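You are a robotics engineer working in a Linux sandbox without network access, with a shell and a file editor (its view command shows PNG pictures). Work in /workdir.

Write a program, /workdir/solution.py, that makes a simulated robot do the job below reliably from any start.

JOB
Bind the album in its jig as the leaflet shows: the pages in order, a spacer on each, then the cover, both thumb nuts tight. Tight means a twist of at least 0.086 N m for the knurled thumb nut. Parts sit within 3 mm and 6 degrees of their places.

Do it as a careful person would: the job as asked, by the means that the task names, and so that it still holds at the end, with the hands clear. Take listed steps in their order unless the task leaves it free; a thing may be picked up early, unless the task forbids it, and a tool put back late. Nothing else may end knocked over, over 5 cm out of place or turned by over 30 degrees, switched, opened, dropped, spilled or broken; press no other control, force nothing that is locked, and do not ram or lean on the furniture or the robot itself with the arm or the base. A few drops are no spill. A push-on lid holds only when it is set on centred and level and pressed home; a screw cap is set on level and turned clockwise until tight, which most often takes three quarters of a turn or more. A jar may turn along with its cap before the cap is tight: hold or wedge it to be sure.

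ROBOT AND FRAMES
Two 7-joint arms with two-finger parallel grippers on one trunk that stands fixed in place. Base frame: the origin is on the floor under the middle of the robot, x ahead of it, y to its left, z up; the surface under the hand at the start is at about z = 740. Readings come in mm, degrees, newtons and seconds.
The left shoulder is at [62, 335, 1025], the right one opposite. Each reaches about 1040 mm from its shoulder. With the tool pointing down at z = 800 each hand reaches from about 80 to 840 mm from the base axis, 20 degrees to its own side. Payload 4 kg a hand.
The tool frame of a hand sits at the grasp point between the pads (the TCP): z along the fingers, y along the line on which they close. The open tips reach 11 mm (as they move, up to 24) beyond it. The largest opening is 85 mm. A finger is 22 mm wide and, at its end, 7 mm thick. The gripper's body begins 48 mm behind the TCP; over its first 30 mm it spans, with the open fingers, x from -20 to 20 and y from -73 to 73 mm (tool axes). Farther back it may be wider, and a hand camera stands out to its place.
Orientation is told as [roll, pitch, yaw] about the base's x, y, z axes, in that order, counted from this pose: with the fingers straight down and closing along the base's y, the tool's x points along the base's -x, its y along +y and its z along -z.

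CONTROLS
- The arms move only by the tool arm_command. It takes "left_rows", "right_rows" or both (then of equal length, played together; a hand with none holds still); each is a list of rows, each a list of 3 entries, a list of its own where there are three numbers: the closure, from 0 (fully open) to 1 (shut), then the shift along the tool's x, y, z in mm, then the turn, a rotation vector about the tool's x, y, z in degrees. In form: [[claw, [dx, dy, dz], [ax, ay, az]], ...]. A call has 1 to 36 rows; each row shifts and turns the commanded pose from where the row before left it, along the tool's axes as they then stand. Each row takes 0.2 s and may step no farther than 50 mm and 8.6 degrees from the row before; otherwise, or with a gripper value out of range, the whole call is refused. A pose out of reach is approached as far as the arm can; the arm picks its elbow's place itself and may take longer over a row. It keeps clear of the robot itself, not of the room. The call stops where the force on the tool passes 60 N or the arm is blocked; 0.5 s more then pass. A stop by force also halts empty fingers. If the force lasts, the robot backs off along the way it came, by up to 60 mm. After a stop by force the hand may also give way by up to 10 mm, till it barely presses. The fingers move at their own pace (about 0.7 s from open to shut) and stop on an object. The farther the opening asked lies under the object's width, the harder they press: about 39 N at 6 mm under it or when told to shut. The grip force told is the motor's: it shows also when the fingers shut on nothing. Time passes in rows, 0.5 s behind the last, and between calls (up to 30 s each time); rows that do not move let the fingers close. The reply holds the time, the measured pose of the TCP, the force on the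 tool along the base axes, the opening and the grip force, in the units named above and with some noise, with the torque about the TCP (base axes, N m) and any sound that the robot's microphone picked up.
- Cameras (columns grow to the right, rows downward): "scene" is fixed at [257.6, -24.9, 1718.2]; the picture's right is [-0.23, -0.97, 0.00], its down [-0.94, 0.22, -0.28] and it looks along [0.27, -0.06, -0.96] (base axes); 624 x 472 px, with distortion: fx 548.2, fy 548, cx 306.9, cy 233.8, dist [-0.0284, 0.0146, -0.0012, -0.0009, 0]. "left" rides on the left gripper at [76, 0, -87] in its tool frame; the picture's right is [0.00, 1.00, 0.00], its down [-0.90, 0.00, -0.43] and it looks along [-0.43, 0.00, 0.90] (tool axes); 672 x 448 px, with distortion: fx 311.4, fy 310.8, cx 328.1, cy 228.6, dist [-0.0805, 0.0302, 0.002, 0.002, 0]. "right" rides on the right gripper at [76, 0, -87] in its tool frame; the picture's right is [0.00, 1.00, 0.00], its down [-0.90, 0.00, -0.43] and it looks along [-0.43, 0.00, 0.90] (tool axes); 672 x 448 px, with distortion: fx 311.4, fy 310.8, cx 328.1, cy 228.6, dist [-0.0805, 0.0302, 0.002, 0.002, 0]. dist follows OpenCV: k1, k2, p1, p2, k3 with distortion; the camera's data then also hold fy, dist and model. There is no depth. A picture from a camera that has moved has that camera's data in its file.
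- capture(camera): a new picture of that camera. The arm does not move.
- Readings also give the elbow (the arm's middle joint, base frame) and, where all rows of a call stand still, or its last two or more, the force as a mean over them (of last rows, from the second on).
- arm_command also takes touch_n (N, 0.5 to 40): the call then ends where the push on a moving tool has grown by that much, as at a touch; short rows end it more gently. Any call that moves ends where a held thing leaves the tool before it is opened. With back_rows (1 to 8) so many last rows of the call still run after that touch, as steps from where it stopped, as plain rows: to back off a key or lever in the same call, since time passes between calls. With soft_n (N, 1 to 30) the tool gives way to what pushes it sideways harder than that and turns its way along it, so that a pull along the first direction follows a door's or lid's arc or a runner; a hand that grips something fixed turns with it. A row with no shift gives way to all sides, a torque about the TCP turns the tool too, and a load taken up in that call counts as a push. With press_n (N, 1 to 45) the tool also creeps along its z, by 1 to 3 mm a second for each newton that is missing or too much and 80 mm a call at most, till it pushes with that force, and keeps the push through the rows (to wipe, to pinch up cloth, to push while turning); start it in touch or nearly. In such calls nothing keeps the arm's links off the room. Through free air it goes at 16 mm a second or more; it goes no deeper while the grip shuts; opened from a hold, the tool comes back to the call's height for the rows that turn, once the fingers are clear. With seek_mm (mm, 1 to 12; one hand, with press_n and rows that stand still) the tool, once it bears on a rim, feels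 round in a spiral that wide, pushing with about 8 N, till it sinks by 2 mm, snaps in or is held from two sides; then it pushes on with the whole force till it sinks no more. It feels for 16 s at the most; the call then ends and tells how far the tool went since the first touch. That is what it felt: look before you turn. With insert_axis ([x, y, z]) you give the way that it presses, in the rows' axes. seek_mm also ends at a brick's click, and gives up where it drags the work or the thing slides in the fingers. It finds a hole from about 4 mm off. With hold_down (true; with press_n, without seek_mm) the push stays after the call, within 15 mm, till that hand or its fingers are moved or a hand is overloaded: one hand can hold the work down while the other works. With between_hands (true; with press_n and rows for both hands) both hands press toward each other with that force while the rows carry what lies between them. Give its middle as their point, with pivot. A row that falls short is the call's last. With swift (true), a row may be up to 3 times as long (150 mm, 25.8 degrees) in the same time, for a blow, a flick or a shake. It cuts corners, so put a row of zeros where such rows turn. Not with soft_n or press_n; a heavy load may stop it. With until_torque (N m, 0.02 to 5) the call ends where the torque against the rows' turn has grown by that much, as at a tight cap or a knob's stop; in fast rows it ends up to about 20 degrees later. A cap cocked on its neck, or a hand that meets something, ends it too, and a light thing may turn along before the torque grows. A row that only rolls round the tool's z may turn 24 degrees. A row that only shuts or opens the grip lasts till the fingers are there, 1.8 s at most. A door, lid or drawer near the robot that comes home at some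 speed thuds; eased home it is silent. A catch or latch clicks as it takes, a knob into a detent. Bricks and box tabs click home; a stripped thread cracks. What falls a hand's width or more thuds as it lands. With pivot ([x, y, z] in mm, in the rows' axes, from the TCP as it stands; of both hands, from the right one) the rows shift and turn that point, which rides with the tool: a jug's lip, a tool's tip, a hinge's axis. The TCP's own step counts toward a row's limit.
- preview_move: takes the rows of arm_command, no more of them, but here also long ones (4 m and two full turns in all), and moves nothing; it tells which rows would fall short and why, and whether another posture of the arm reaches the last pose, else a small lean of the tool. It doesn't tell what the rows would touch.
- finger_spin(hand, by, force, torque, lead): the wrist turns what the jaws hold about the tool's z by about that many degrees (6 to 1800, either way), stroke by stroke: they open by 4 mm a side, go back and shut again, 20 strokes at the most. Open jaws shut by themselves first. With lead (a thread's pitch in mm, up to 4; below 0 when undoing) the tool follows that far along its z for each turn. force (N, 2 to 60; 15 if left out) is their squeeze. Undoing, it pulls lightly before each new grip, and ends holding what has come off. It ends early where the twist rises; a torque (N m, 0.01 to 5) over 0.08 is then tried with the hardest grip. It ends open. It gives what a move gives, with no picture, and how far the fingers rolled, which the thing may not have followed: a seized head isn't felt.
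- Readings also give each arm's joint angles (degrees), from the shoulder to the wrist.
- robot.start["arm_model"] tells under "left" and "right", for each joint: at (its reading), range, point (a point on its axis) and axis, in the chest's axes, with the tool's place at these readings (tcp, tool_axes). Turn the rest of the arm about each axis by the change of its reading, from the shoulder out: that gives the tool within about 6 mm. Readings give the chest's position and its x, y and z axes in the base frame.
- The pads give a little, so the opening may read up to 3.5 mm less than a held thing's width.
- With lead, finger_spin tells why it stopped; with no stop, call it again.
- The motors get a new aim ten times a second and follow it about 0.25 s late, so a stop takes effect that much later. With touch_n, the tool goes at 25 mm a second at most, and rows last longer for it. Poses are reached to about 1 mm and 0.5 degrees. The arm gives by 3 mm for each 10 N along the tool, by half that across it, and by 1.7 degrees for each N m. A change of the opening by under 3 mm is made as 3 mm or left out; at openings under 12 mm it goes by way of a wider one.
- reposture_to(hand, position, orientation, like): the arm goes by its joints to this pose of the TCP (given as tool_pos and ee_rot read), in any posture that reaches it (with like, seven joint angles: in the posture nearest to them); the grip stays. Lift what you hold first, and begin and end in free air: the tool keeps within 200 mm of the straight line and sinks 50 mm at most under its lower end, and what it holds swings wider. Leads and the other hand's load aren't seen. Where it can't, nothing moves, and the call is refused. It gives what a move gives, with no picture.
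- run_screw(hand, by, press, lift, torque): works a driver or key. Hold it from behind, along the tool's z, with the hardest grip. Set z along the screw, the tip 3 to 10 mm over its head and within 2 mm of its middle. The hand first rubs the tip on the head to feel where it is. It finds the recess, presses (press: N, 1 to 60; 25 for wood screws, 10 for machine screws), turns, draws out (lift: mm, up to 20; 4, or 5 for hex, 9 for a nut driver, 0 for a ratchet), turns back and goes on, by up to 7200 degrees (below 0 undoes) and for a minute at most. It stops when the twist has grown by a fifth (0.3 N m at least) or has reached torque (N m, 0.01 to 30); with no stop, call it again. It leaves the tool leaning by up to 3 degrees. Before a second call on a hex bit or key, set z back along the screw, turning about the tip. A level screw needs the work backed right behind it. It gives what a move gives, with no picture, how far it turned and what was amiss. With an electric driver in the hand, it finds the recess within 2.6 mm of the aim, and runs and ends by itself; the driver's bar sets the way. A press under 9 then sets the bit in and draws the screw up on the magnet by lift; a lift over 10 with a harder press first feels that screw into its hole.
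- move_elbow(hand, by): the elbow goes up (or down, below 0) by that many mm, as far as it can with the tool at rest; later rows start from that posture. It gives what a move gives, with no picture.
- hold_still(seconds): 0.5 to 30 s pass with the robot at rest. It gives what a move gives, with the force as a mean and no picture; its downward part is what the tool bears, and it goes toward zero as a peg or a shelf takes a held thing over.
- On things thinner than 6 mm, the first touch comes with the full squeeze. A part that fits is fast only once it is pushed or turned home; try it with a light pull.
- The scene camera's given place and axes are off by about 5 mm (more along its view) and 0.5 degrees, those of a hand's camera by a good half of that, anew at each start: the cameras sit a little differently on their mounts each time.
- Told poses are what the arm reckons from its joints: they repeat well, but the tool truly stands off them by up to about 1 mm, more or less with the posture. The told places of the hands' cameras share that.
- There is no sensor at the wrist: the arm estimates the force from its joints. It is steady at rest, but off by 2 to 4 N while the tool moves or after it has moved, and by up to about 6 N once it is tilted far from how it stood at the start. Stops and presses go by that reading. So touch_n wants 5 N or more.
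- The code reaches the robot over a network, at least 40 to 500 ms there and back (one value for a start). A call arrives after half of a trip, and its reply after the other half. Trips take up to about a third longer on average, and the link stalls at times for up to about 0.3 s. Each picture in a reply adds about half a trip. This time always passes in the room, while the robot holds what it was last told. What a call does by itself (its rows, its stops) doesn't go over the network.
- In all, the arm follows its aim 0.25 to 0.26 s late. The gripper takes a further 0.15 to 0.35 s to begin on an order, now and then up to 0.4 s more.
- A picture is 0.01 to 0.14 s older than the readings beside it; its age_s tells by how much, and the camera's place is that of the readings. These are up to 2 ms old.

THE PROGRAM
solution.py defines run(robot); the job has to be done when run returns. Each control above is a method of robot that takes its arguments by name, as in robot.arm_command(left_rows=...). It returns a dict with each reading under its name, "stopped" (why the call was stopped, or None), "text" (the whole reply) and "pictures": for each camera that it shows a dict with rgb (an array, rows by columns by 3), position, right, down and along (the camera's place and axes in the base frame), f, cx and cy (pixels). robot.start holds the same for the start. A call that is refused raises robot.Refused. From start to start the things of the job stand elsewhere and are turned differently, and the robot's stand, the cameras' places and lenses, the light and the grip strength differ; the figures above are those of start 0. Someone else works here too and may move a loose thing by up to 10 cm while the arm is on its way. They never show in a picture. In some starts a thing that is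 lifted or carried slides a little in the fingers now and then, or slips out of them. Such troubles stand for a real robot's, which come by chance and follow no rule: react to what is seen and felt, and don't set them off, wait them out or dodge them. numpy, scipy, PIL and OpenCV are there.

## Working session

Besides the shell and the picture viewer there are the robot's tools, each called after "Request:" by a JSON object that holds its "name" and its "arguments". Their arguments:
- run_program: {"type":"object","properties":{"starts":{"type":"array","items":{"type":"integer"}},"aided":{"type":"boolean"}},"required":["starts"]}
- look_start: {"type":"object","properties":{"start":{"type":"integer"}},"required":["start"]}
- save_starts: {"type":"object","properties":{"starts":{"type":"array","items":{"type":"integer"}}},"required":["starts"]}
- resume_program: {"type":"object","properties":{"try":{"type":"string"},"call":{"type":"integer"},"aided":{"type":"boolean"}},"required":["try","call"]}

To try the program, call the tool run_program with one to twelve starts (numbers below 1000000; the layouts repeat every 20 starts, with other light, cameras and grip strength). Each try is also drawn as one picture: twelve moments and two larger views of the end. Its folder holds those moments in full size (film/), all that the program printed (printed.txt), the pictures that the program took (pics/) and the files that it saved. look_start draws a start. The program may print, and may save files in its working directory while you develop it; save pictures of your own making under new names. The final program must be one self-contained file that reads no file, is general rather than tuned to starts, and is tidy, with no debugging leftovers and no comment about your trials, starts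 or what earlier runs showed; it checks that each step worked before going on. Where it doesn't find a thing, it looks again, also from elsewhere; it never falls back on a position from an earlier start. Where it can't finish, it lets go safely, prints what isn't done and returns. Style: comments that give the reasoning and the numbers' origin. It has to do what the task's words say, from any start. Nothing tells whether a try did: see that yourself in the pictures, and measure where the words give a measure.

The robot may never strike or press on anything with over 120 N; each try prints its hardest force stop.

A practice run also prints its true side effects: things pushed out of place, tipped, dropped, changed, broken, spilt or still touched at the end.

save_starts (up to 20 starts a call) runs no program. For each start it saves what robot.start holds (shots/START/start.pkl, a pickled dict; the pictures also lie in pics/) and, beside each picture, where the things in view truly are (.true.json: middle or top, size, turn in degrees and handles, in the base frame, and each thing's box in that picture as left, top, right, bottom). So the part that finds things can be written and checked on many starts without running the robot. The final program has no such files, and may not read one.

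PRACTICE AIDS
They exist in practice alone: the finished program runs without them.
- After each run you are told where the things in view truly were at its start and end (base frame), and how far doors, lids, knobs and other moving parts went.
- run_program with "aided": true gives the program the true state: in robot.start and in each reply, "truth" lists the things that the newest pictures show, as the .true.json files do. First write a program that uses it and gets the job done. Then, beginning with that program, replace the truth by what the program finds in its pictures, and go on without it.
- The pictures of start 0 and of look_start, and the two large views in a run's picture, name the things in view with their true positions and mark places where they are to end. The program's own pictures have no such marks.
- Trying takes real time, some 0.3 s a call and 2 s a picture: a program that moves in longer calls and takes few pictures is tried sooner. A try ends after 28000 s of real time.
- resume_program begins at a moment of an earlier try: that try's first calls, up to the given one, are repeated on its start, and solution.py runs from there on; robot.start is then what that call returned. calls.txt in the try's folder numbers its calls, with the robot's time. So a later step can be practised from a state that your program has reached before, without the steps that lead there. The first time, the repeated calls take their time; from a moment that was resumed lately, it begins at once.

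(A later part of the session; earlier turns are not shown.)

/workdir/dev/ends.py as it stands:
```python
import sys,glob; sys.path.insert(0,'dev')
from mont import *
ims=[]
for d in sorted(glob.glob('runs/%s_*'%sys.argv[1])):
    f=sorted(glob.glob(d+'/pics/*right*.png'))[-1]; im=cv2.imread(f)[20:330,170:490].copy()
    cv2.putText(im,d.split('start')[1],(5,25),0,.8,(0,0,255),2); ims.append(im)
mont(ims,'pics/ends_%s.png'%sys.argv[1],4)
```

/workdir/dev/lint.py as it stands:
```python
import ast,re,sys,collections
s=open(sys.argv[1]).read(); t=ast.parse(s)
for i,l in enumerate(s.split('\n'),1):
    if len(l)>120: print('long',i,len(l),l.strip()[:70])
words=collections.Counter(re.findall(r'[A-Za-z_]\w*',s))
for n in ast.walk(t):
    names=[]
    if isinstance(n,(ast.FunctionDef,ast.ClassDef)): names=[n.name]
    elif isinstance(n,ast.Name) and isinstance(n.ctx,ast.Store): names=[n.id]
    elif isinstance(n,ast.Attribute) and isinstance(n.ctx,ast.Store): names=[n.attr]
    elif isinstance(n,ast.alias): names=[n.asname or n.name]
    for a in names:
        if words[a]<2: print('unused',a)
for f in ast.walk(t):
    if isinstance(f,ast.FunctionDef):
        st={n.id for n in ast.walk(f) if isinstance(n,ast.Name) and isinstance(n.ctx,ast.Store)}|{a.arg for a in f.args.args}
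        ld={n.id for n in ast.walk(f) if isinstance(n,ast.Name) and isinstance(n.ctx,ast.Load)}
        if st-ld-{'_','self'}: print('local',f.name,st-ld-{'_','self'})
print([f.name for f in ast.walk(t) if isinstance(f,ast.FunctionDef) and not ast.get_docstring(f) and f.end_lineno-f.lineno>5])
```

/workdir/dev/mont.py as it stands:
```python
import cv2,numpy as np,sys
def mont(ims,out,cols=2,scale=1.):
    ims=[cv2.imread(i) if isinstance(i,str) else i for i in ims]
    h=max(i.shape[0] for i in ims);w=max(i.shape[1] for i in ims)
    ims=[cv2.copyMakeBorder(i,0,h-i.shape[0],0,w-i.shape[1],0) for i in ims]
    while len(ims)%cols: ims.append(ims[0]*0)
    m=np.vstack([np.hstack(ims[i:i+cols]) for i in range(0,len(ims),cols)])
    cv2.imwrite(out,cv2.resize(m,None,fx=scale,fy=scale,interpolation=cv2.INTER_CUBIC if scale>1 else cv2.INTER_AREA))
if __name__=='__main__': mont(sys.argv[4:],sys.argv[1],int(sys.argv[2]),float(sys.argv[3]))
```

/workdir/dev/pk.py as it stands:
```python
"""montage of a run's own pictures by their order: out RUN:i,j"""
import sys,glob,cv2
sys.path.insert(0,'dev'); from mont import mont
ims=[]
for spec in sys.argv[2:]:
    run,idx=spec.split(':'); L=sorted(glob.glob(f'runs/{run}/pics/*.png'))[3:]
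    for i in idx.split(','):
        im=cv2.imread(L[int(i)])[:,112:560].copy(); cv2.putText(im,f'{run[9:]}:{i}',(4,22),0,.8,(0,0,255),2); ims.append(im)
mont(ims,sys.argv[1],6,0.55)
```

View /workdir/pics/r48.png

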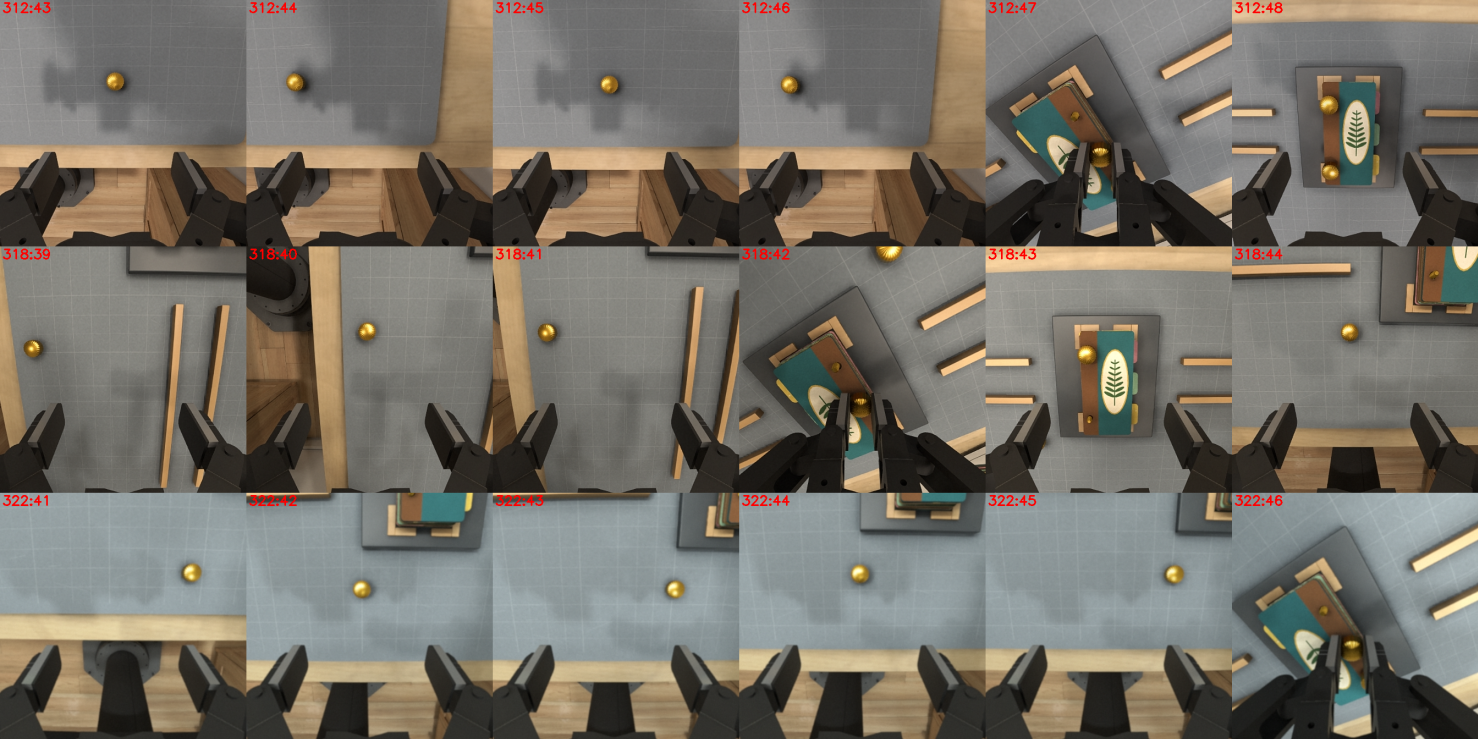

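Request:
{"name": "run_program", "arguments": {"starts": [404,405,406,407,408,409,410,411,425,427,429,431]}}

```text
start 404: the program ran to its end; ended at 890 s after 384 calls; force stops 0; side effects: none; picture: runs/049_start404/film.png
truly, at the start (base frame, mm): pink album page middle [520.0, -352.0, 760.0], turned -88.0 degrees; spacer strip middle [520.0, 67.0, 759.0], turned -90.0 degrees; green album page middle [520.0, 141.0, 760.0], turned -92.0 degrees; spacer strip middle [520.0, 220.0, 759.0], turned -90.0 degrees; yellow album page middle [520.0, -6.0, 760.0], turned -89.0 degrees; spacer strip middle [520.0, -428.0, 759.0], turned -90.0 degrees; front cover middle [520.0, -255.0, 759.0], turned -91.0 degrees; knurled thumb nut middle [358.0, -245.0, 754.0], turned -23.0 degrees; knurled thumb nut middle [335.0, -360.0, 754.0], turned -172.0 degrees; back cover middle [520.0, -130.0, 771.0], turned -90.0 degrees; album project board middle [480.0, -130.0, 750.0], turned -90.0 degrees; album leaflet middle [823.0, -242.0, 873.0], turned -87.0 degrees
truly, at the end (base frame, mm): pink album page middle [520.0, -133.0, 762.0], turned -90.0 degrees; spacer strip middle [520.0, -110.0, 763.0], turned -90.0 degrees; green album page middle [520.0, -134.0, 767.0], turned -89.0 degrees; yellow album page middle [521.0, -134.0, 772.0], turned -89.0 degrees; front cover middle [521.0, -130.0, 776.0], turned -89.0 degrees; knurled thumb nut middle [556.0, -110.0, 784.0], turned 84.0 degrees; knurled thumb nut middle [484.0, -111.0, 784.0], turned -64.0 degrees
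The album is bound.

start 405: the program ran to its end; ended at 792 s after 358 calls; force stops 0; side effects: none; picture: runs/049_start405/film.png
truly, at the start (base frame, mm): pink album page middle [670.0, -402.0, 760.0], turned -88.0 degrees; spacer strip middle [670.0, 17.0, 759.0], turned -90.0 degrees; green album page middle [670.0, 91.0, 760.0], turned -92.0 degrees; spacer strip middle [670.0, 170.0, 759.0], turned -90.0 degrees; yellow album page middle [670.0, -56.0, 760.0], turned -89.0 degrees; spacer strip middle [670.0, -478.0, 759.0], turned -90.0 degrees; front cover middle [670.0, -305.0, 759.0], turned -91.0 degrees; knurled thumb nut middle [530.0, -264.0, 754.0], turned 6.0 degrees; knurled thumb nut middle [552.0, -69.0, 754.0], turned 52.0 degrees; album project board middle [630.0, -180.0, 750.0], turned -90.0 degrees; back cover middle [670.0, -180.0, 771.0], turned -90.0 degrees
truly, at the end (base frame, mm): pink album page middle [670.0, -184.0, 762.0], turned -89.0 degrees; green album page middle [670.0, -184.0, 767.0], turned -88.0 degrees; spacer strip middle [671.0, -161.0, 773.0], turned -89.0 degrees; yellow album page middle [671.0, -184.0, 772.0], turned -88.0 degrees; front cover middle [671.0, -181.0, 776.0], turned -89.0 degrees; knurled thumb nut middle [706.0, -161.0, 784.0], turned 114.0 degrees; knurled thumb nut middle [634.0, -161.0, 784.0], turned 163.0 degrees
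The album is bound.

start 406: the program ran to its end; ended at 841 s after 380 calls; force stops 0; side effects: none; picture: runs/049_start406/film.png
truly, at the start (base frame, mm): pink album page middle [670.0, -302.0, 760.0], turned -88.0 degrees; spacer strip middle [670.0, 117.0, 759.0], turned -90.0 degrees; green album page middle [670.0, 191.0, 760.0], turned -92.0 degrees; spacer strip middle [670.0, 270.0, 759.0], turned -90.0 degrees; yellow album page middle [670.0, 44.0, 760.0], turned -89.0 degrees; spacer strip middle [670.0, -378.0, 759.0], turned -90.0 degrees; front cover middle [670.0, -205.0, 759.0], turned -91.0 degrees; knurled thumb nut middle [583.0, 78.0, 754.0], turned -156.0 degrees; knurled thumb nut middle [501.0, -237.0, 754.0], turned -41.0 degrees; album project board middle [630.0, -80.0, 750.0], turned -90.0 degrees; back cover middle [670.0, -80.0, 771.0], turned -90.0 degrees
truly, at the end (base frame, mm): pink album page middle [670.0, -83.0, 762.0], turned -91.0 degrees; green album page middle [672.0, -83.0, 767.0], turned -90.0 degrees; spacer strip middle [671.0, -61.0, 773.0], turned -90.0 degrees; yellow album page middle [671.0, -84.0, 772.0], turned -89.0 degrees; front cover middle [671.0, -80.0, 776.0], turned -90.0 degrees; knurled thumb nut middle [635.0, -60.0, 784.0], turned -51.0 degrees; knurled thumb nut middle [707.0, -60.0, 784.0], turned 72.0 degrees
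The album is bound.

start 407: the program ran to its end; ended at 883 s after 393 calls; force stops 0; side effects: none; picture: runs/049_start407/film.png
truly, at the start (base frame, mm): pink album page middle [520.0, -352.0, 760.0], turned -88.0 degrees; spacer strip middle [520.0, 67.0, 759.0], turned -90.0 degrees; green album page middle [520.0, 141.0, 760.0], turned -92.0 degrees; spacer strip middle [520.0, 220.0, 759.0], turned -90.0 degrees; yellow album page middle [520.0, -6.0, 760.0], turned -89.0 degrees; spacer strip middle [520.0, -428.0, 759.0], turned -90.0 degrees; front cover middle [520.0, -255.0, 759.0], turned -91.0 degrees; knurled thumb nut middle [396.0, -187.0, 754.0], turned 61.0 degrees; knurled thumb nut middle [330.0, -267.0, 754.0], turned -122.0 degrees; back cover middle [520.0, -130.0, 771.0], turned -90.0 degrees; album project board middle [480.0, -130.0, 750.0], turned -90.0 degrees
truly, at the end (base frame, mm): pink album page middle [521.0, -133.0, 762.0], turned -90.0 degrees; spacer strip middle [521.0, -110.0, 763.0], turned -89.0 degrees; green album page middle [521.0, -133.0, 767.0], turned -89.0 degrees; spacer strip middle [520.0, -111.0, 773.0], turned -89.0 degrees; yellow album page middle [522.0, -133.0, 772.0], turned -88.0 degrees; front cover middle [521.0, -130.0, 776.0], turned -90.0 degrees; knurled thumb nut middle [557.0, -110.0, 784.0], turned 171.0 degrees; knurled thumb nut middle [485.0, -111.0, 784.0], turned -12.0 degrees
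The album is bound.

start 408: the program ran to its end; ended at 836 s after 377 calls; force stops 0; side effects: none; picture: runs/049_start408/film.png
truly, at the start (base frame, mm): pink album page middle [670.0, -302.0, 760.0], turned -88.0 degrees; spacer strip middle [670.0, 117.0, 759.0], turned -90.0 degrees; green album page middle [670.0, 191.0, 760.0], turned -92.0 degrees; spacer strip middle [670.0, 270.0, 759.0], turned -90.0 degrees; yellow album page middle [670.0, 44.0, 760.0], turned -89.0 degrees; spacer strip middle [670.0, -378.0, 759.0], turned -90.0 degrees; front cover middle [670.0, -205.0, 759.0], turned -91.0 degrees; knurled thumb nut middle [546.0, -144.0, 754.0], turned -8.0 degrees; knurled thumb nut middle [517.0, -42.0, 754.0], turned -128.0 degrees; album project board middle [630.0, -80.0, 750.0], turned -90.0 degrees; back cover middle [670.0, -80.0, 771.0], turned -90.0 degrees
truly, at the end (base frame, mm): pink album page middle [670.0, -84.0, 762.0], turned -90.0 degrees; green album page middle [670.0, -84.0, 767.0], turned -89.0 degrees; spacer strip middle [671.0, -61.0, 773.0], turned -89.0 degrees; yellow album page middle [672.0, -84.0, 772.0], turned -88.0 degrees; front cover middle [671.0, -80.0, 776.0], turned -89.0 degrees; knurled thumb nut middle [707.0, -60.0, 784.0], turned 99.0 degrees; knurled thumb nut middle [635.0, -61.0, 784.0], turned -16.0 degrees
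The album is bound.

start 409: the program ran to its end; ended at 916 s after 412 calls; force stops 0; side effects: none; picture: runs/049_start409/film.png
truly, at the start (base frame, mm): pink album page middle [520.0, -352.0, 760.0], turned -88.0 degrees; spacer strip middle [520.0, 67.0, 759.0], turned -90.0 degrees; green album page middle [520.0, 141.0, 760.0], turned -92.0 degrees; spacer strip middle [520.0, 220.0, 759.0], turned -90.0 degrees; yellow album page middle [520.0, -6.0, 760.0], turned -89.0 degrees; spacer strip middle [520.0, -428.0, 759.0], turned -90.0 degrees; front cover middle [520.0, -255.0, 759.0], turned -91.0 degrees; knurled thumb nut middle [407.0, -436.0, 754.0], turned -164.0 degrees; knurled thumb nut middle [305.0, -225.0, 749.0], turned -86.0 degrees; back cover middle [520.0, -130.0, 771.0], turned -90.0 degrees; album project board middle [480.0, -130.0, 750.0], turned -90.0 degrees; album leaflet middle [789.0, -112.0, 873.0], turned -84.0 degrees
truly, at the end (base frame, mm): pink album page middle [520.0, -134.0, 762.0], turned -89.0 degrees; spacer strip middle [520.0, -111.0, 763.0], turned -89.0 degrees; green album page middle [520.0, -134.0, 767.0], turned -89.0 degrees; yellow album page middle [521.0, -134.0, 772.0], turned -89.0 degrees; front cover middle [521.0, -131.0, 776.0], turned -89.0 degrees; knurled thumb nut middle [484.0, -111.0, 784.0], turned -56.0 degrees; knurled thumb nut middle [556.0, -111.0, 784.0], turned 86.0 degrees
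The album is bound.

start 410: the program ran to its end; ended at 795 s after 358 calls; force stops 0; side effects: none; picture: runs/049_start410/film.png
truly, at the start (base frame, mm): pink album page middle [520.0, -302.0, 760.0], turned -88.0 degrees; spacer strip middle [520.0, 117.0, 759.0], turned -90.0 degrees; green album page middle [520.0, 191.0, 760.0], turned -92.0 degrees; spacer strip middle [520.0, 270.0, 759.0], turned -90.0 degrees; yellow album page middle [520.0, 44.0, 760.0], turned -89.0 degrees; spacer strip middle [520.0, -378.0, 759.0], turned -90.0 degrees; front cover middle [520.0, -205.0, 759.0], turned -91.0 degrees; knurled thumb nut middle [344.0, -96.0, 754.0], turned -141.0 degrees; knurled thumb nut middle [414.0, -8.0, 754.0], turned 83.0 degrees; back cover middle [520.0, -80.0, 771.0], turned -90.0 degrees; album project board middle [480.0, -80.0, 750.0], turned -90.0 degrees; album leaflet middle [803.0, -82.0, 873.0], turned -91.0 degrees
truly, at the end (base frame, mm): pink album page middle [521.0, -84.0, 762.0], turned -89.0 degrees; spacer strip middle [521.0, -60.0, 763.0], turned -89.0 degrees; green album page middle [521.0, -84.0, 767.0], turned -89.0 degrees; spacer strip middle [520.0, -61.0, 773.0], turned -89.0 degrees; yellow album page middle [521.0, -84.0, 772.0], turned -89.0 degrees; spacer strip middle [520.0, -60.0, 768.0], turned -89.0 degrees; front cover middle [521.0, -80.0, 776.0], turned -89.0 degrees; knurled thumb nut middle [556.0, -60.0, 784.0], turned -32.0 degrees; knurled thumb nut middle [484.0, -61.0, 784.0], turned -170.0 degrees
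The album is bound.

start 411: the program ran to its end; ended at 807 s after 372 calls; force stops 0; side effects: none; picture: runs/049_start411/film.png
truly, at the start (base frame, mm): pink album page middle [520.0, -402.0, 760.0], turned -88.0 degrees; spacer strip middle [520.0, 17.0, 759.0], turned -90.0 degrees; green album page middle [520.0, 91.0, 760.0], turned -92.0 degrees; spacer strip middle [520.0, 170.0, 759.0], turned -90.0 degrees; yellow album page middle [520.0, -56.0, 760.0], turned -89.0 degrees; spacer strip middle [520.0, -478.0, 759.0], turned -90.0 degrees; front cover middle [520.0, -305.0, 759.0], turned -91.0 degrees; knurled thumb nut middle [373.0, -47.0, 754.0], turned 152.0 degrees; knurled thumb nut middle [324.0, -408.0, 754.0], turned -24.0 degrees; album project board middle [480.0, -180.0, 750.0], turned -90.0 degrees; back cover middle [520.0, -180.0, 771.0], turned -90.0 degrees
truly, at the end (base frame, mm): pink album page middle [519.0, -184.0, 762.0], turned -90.0 degrees; spacer strip middle [520.0, -161.0, 763.0], turned -90.0 degrees; green album page middle [519.0, -184.0, 767.0], turned -89.0 degrees; yellow album page middle [520.0, -184.0, 772.0], turned -89.0 degrees; front cover middle [520.0, -180.0, 776.0], turned -88.0 degrees; knurled thumb nut middle [484.0, -161.0, 784.0], turned -102.0 degrees
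The album is bound.

start 425: the program ran to its end; ended at 870 s after 381 calls; force stops 0; side effects: none; picture: runs/049_start425/film.png
truly, at the start (base frame, mm): pink album page middle [670.0, -402.0, 760.0], turned -88.0 degrees; spacer strip middle [670.0, 17.0, 759.0], turned -90.0 degrees; green album page middle [670.0, 91.0, 760.0], turned -92.0 degrees; spacer strip middle [670.0, 170.0, 759.0], turned -90.0 degrees; yellow album page middle [670.0, -56.0, 760.0], turned -89.0 degrees; spacer strip middle [670.0, -478.0, 759.0], turned -90.0 degrees; front cover middle [670.0, -305.0, 759.0], turned -91.0 degrees; knurled thumb nut middle [530.0, -264.0, 754.0], turned 6.0 degrees; knurled thumb nut middle [552.0, -69.0, 754.0], turned 52.0 degrees; back cover middle [670.0, -180.0, 771.0], turned -90.0 degrees; album project board middle [630.0, -180.0, 750.0], turned -90.0 degrees
truly, at the end (base frame, mm): pink album page middle [671.0, -184.0, 762.0], turned -90.0 degrees; spacer strip middle [671.0, -161.0, 763.0], turned -90.0 degrees; green album page middle [670.0, -185.0, 767.0], turned -90.0 degrees; spacer strip middle [671.0, -162.0, 773.0], turned -90.0 degrees; yellow album page middle [670.0, -184.0, 772.0], turned -89.0 degrees; front cover middle [671.0, -180.0, 776.0], turned -89.0 degrees; knurled thumb nut middle [635.0, -161.0, 784.0], turned 125.0 degrees; knurled thumb nut middle [707.0, -161.0, 784.0], turned 164.0 degrees
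The album is bound.

start 427: the program ran to its end; ended at 819 s after 369 calls; force stops 0; side effects: none; picture: runs/049_start427/film.png
truly, at the start (base frame, mm): pink album page middle [520.0, -352.0, 760.0], turned -88.0 degrees; spacer strip middle [520.0, 67.0, 759.0], turned -90.0 degrees; green album page middle [520.0, 141.0, 760.0], turned -92.0 degrees; spacer strip middle [520.0, 220.0, 759.0], turned -90.0 degrees; yellow album page middle [520.0, -6.0, 760.0], turned -89.0 degrees; spacer strip middle [520.0, -428.0, 759.0], turned -90.0 degrees; front cover middle [520.0, -255.0, 759.0], turned -91.0 degrees; knurled thumb nut middle [396.0, -187.0, 754.0], turned 61.0 degrees; knurled thumb nut middle [330.0, -267.0, 754.0], turned -122.0 degrees; back cover middle [520.0, -130.0, 771.0], turned -90.0 degrees; album project board middle [480.0, -130.0, 750.0], turned -90.0 degrees
truly, at the end (base frame, mm): pink album page middle [521.0, -134.0, 762.0], turned -90.0 degrees; spacer strip middle [521.0, -110.0, 763.0], turned -90.0 degrees; green album page middle [521.0, -134.0, 767.0], turned -89.0 degrees; yellow album page middle [521.0, -134.0, 772.0], turned -90.0 degrees; front cover middle [521.0, -130.0, 776.0], turned -90.0 degrees; knurled thumb nut middle [557.0, -111.0, 784.0], turned 179.0 degrees; knurled thumb nut middle [485.0, -110.0, 784.0], turned -11.0 degrees
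The album is bound.

start 429: the program ran to its end; ended at 935 s after 417 calls; force stops 0; side effects: none; picture: runs/049_start429/film.png
truly, at the start (base frame, mm): pink album page middle [520.0, -352.0, 760.0], turned -88.0 degrees; spacer strip middle [520.0, 67.0, 759.0], turned -90.0 degrees; green album page middle [520.0, 141.0, 760.0], turned -92.0 degrees; spacer strip middle [520.0, 220.0, 759.0], turned -90.0 degrees; yellow album page middle [520.0, -6.0, 760.0], turned -89.0 degrees; spacer strip middle [520.0, -428.0, 759.0], turned -90.0 degrees; front cover middle [520.0, -255.0, 759.0], turned -91.0 degrees; knurled thumb nut middle [407.0, -436.0, 754.0], turned -164.0 degrees; knurled thumb nut middle [306.0, -225.0, 749.0], turned -86.0 degrees; album project board middle [480.0, -130.0, 750.0], turned -90.0 degrees; back cover middle [520.0, -130.0, 771.0], turned -90.0 degrees
truly, at the end (base frame, mm): pink album page middle [520.0, -134.0, 762.0], turned -90.0 degrees; spacer strip middle [520.0, -112.0, 763.0], turned -89.0 degrees; green album page middle [521.0, -134.0, 767.0], turned -89.0 degrees; yellow album page middle [521.0, -134.0, 772.0], turned -89.0 degrees; front cover middle [521.0, -130.0, 776.0], turned -89.0 degrees; knurled thumb nut middle [556.0, -110.0, 784.0], turned 86.0 degrees
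The album is bound.

start 431: the program ran to its end; ended at 804 s after 371 calls; force stops 0; side effects: none; picture: runs/049_start431/film.png
truly, at the start (base frame, mm): pink album page middle [520.0, -402.0, 760.0], turned -88.0 degrees; spacer strip middle [520.0, 17.0, 759.0], turned -90.0 degrees; green album page middle [520.0, 91.0, 760.0], turned -92.0 degrees; spacer strip middle [520.0, 170.0, 759.0], turned -90.0 degrees; yellow album page middle [520.0, -56.0, 760.0], turned -89.0 degrees; spacer strip middle [520.0, -478.0, 759.0], turned -90.0 degrees; front cover middle [520.0, -305.0, 759.0], turned -91.0 degrees; knurled thumb nut middle [373.0, -47.0, 754.0], turned 152.0 degrees; knurled thumb nut middle [324.0, -408.0, 754.0], turned -24.0 degrees; back cover middle [520.0, -180.0, 771.0], turned -90.0 degrees; album project board middle [480.0, -180.0, 750.0], turned -90.0 degrees; album leaflet middle [803.0, -234.0, 873.0], turned -98.0 degrees
truly, at the end (base frame, mm): pink album page middle [520.0, -184.0, 762.0], turned -90.0 degrees; spacer strip middle [520.0, -161.0, 763.0], turned -90.0 degrees; green album page middle [520.0, -184.0, 767.0], turned -89.0 degrees; yellow album page middle [520.0, -184.0, 772.0], turned -89.0 degrees; front cover middle [521.0, -180.0, 776.0], turned -89.0 degrees; knurled thumb nut middle [484.0, -161.0, 784.0], turned -103.0 degrees; knurled thumb nut middle [556.0, -160.0, 784.0], turned 83.0 degrees
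The album is bound.
```

```bash
cd /workdir && python3 dev/ends.py 049 && cmp solution.py runs/049_start431/solution.py && cmp solution.py runs/048_start312/solution.py && echo same_build && grep -n -i "open(\|import \|truth\|pickle\|debug" solution.py | grep -v "hand.open\|def open" ; python3 dev/pk.py pics/r48b.png 048_start312:7,8,9,10,11,12
```

```text
same_build
10:from collections import namedtuple
11:from contextlib import suppress
12:from itertools import product
14:import cv2
15:import numpy as np
16:from scipy.spatial.transform import Rotation
```

View /workdir/pics/ends_049.png

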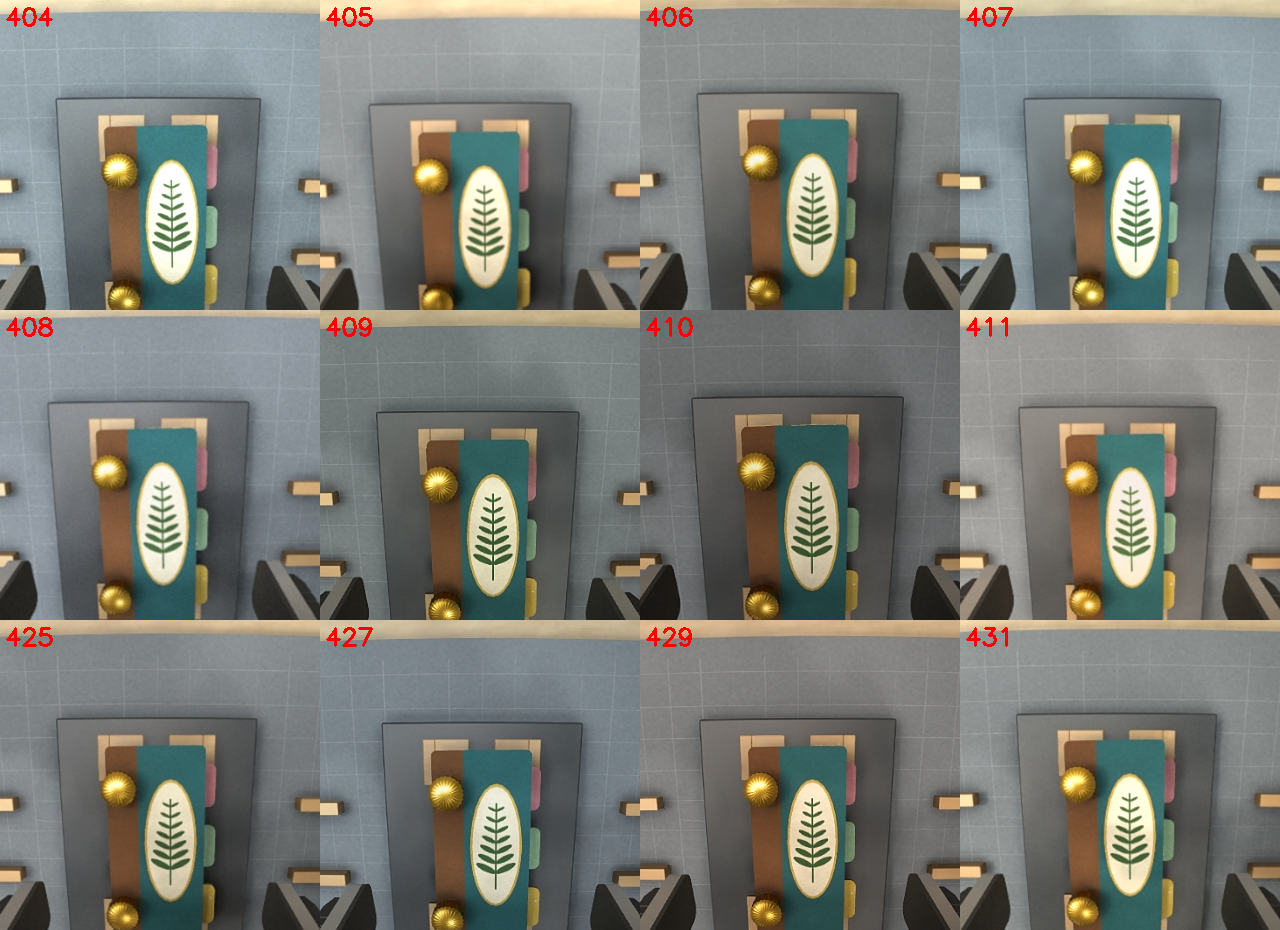

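View /workdir/pics/r48b.png

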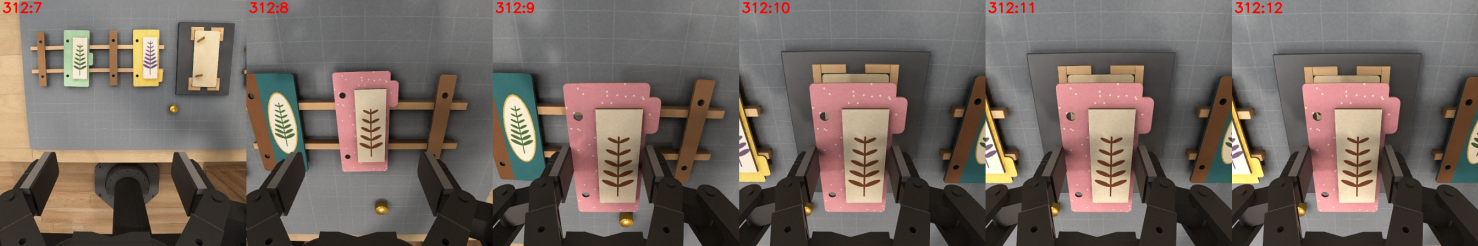

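```bash
cd /workdir && python3 dev/pk.py pics/r48c.png 048_start312:13,14,15,16,17,18,19,20,21,22,23,24,25,26,27,28,29,30,31,32,33,34,35,36,37,38,39,40,41,42
```

```text
(no output)
```

View /workdir/pics/r48c.png

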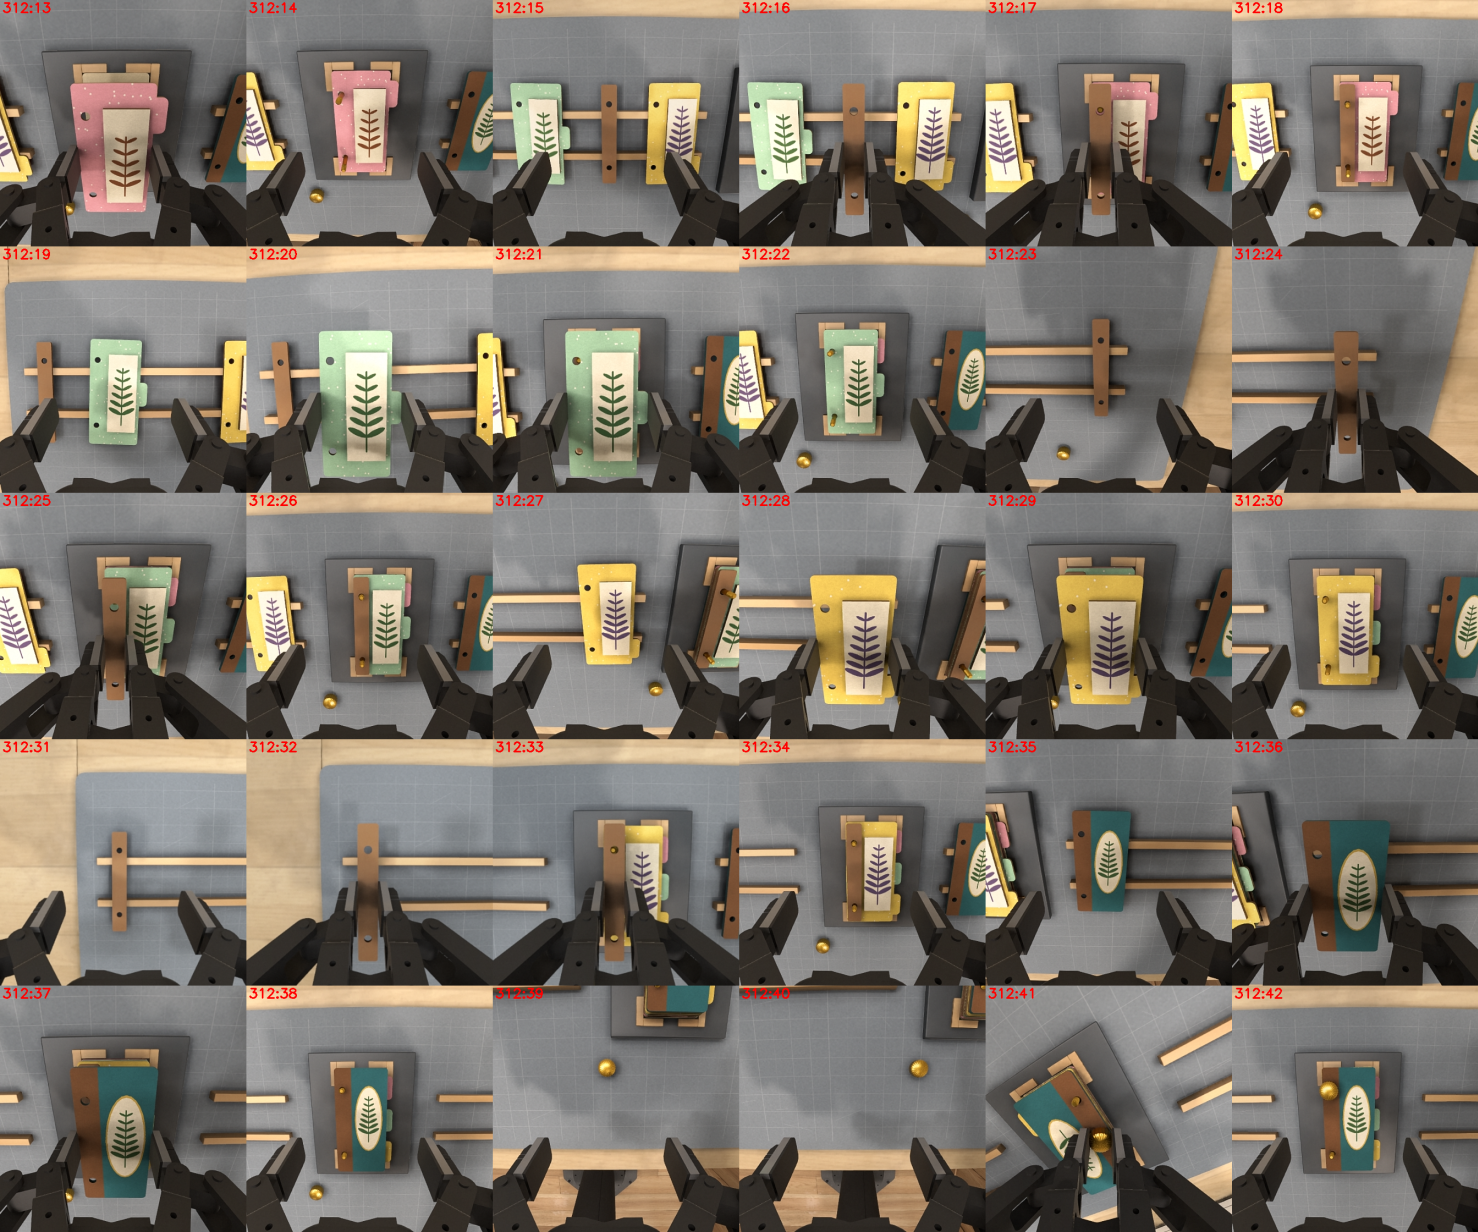

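```bash
cd /workdir && sed -n 293,318p runs/048_start312/calls.txt | tr '\n' ';'; echo; echo; sed -n 192,219p runs/048_start318/calls.txt | tr '\n' ';'; echo; echo; sed -n 278,307p runs/048_start322/calls.txt | tr '\n' ';'; echo; python3 dev/lint.py solution.py; awk 'length>120' solution.py | wc -l; grep -n -i "start [0-9]\|trial\|earlier run\|tried on\|TODO" solution.py
```

```text
293 619.4 s capture;294 622.5 s arm_command;295 622.8 s capture;296 624.6 s arm_command;297 624.9 s capture;298 626.9 s arm_command;299 628.9 s arm_command;300 631.0 s arm_command;301 633.0 s arm_command;302 635.0 s arm_command;303 636.8 s arm_command;304 638.4 s arm_command;305 638.7 s capture;306 640.5 s arm_command;307 640.8 s capture;308 642.9 s arm_command;309 644.9 s arm_command;310 647.2 s arm_command;311 649.2 s arm_command;312 651.1 s arm_command;313 655.9 s arm_command;314 657.5 s arm_command;315 659.7 s arm_command;316 660.0 s capture;317 661.7 s arm_command;318 663.4 s arm_command;

192 329.7 s capture;193 331.5 s arm_command;194 331.6 s capture;195 335.7 s arm_command;196 337.6 s arm_command;197 339.6 s arm_command;198 341.3 s arm_command;199 343.2 s arm_command;200 344.4 s arm_command;201 346.1 s arm_command;202 348.9 s arm_command;203 349.1 s capture;204 350.9 s arm_command;205 351.1 s capture;206 353.0 s arm_command;207 353.1 s capture;208 354.9 s arm_command;209 355.0 s capture;210 359.0 s arm_command;211 360.9 s arm_command;212 363.1 s arm_command;213 365.0 s arm_command;214 366.9 s arm_command;215 371.5 s arm_command;216 373.2 s arm_command;217 375.2 s arm_command;218 375.3 s capture;219 376.9 s arm_command;

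278 592.9 s capture;279 595.8 s arm_command;280 596.0 s capture;281 597.8 s arm_command;282 598.0 s capture;283 600.0 s arm_command;284 601.9 s arm_command;285 604.3 s arm_command;286 606.0 s arm_command;287 607.9 s arm_command;288 609.8 s arm_command;289 611.3 s arm_command;290 614.0 s arm_command;291 614.3 s capture;292 616.1 s arm_command;293 616.3 s capture;294 618.1 s arm_command;295 618.4 s capture;296 620.2 s arm_command;297 620.5 s capture;298 622.5 s arm_command;299 624.4 s arm_command;300 626.5 s arm_command;301 628.2 s arm_command;302 630.1 s arm_command;303 634.9 s arm_command;304 636.4 s arm_command;305 638.5 s arm_command;306 638.7 s capture;307 640.3 s arm_command;
['run', '__init__', '__init__', '__init__', '__init__', '__init__']
0
```

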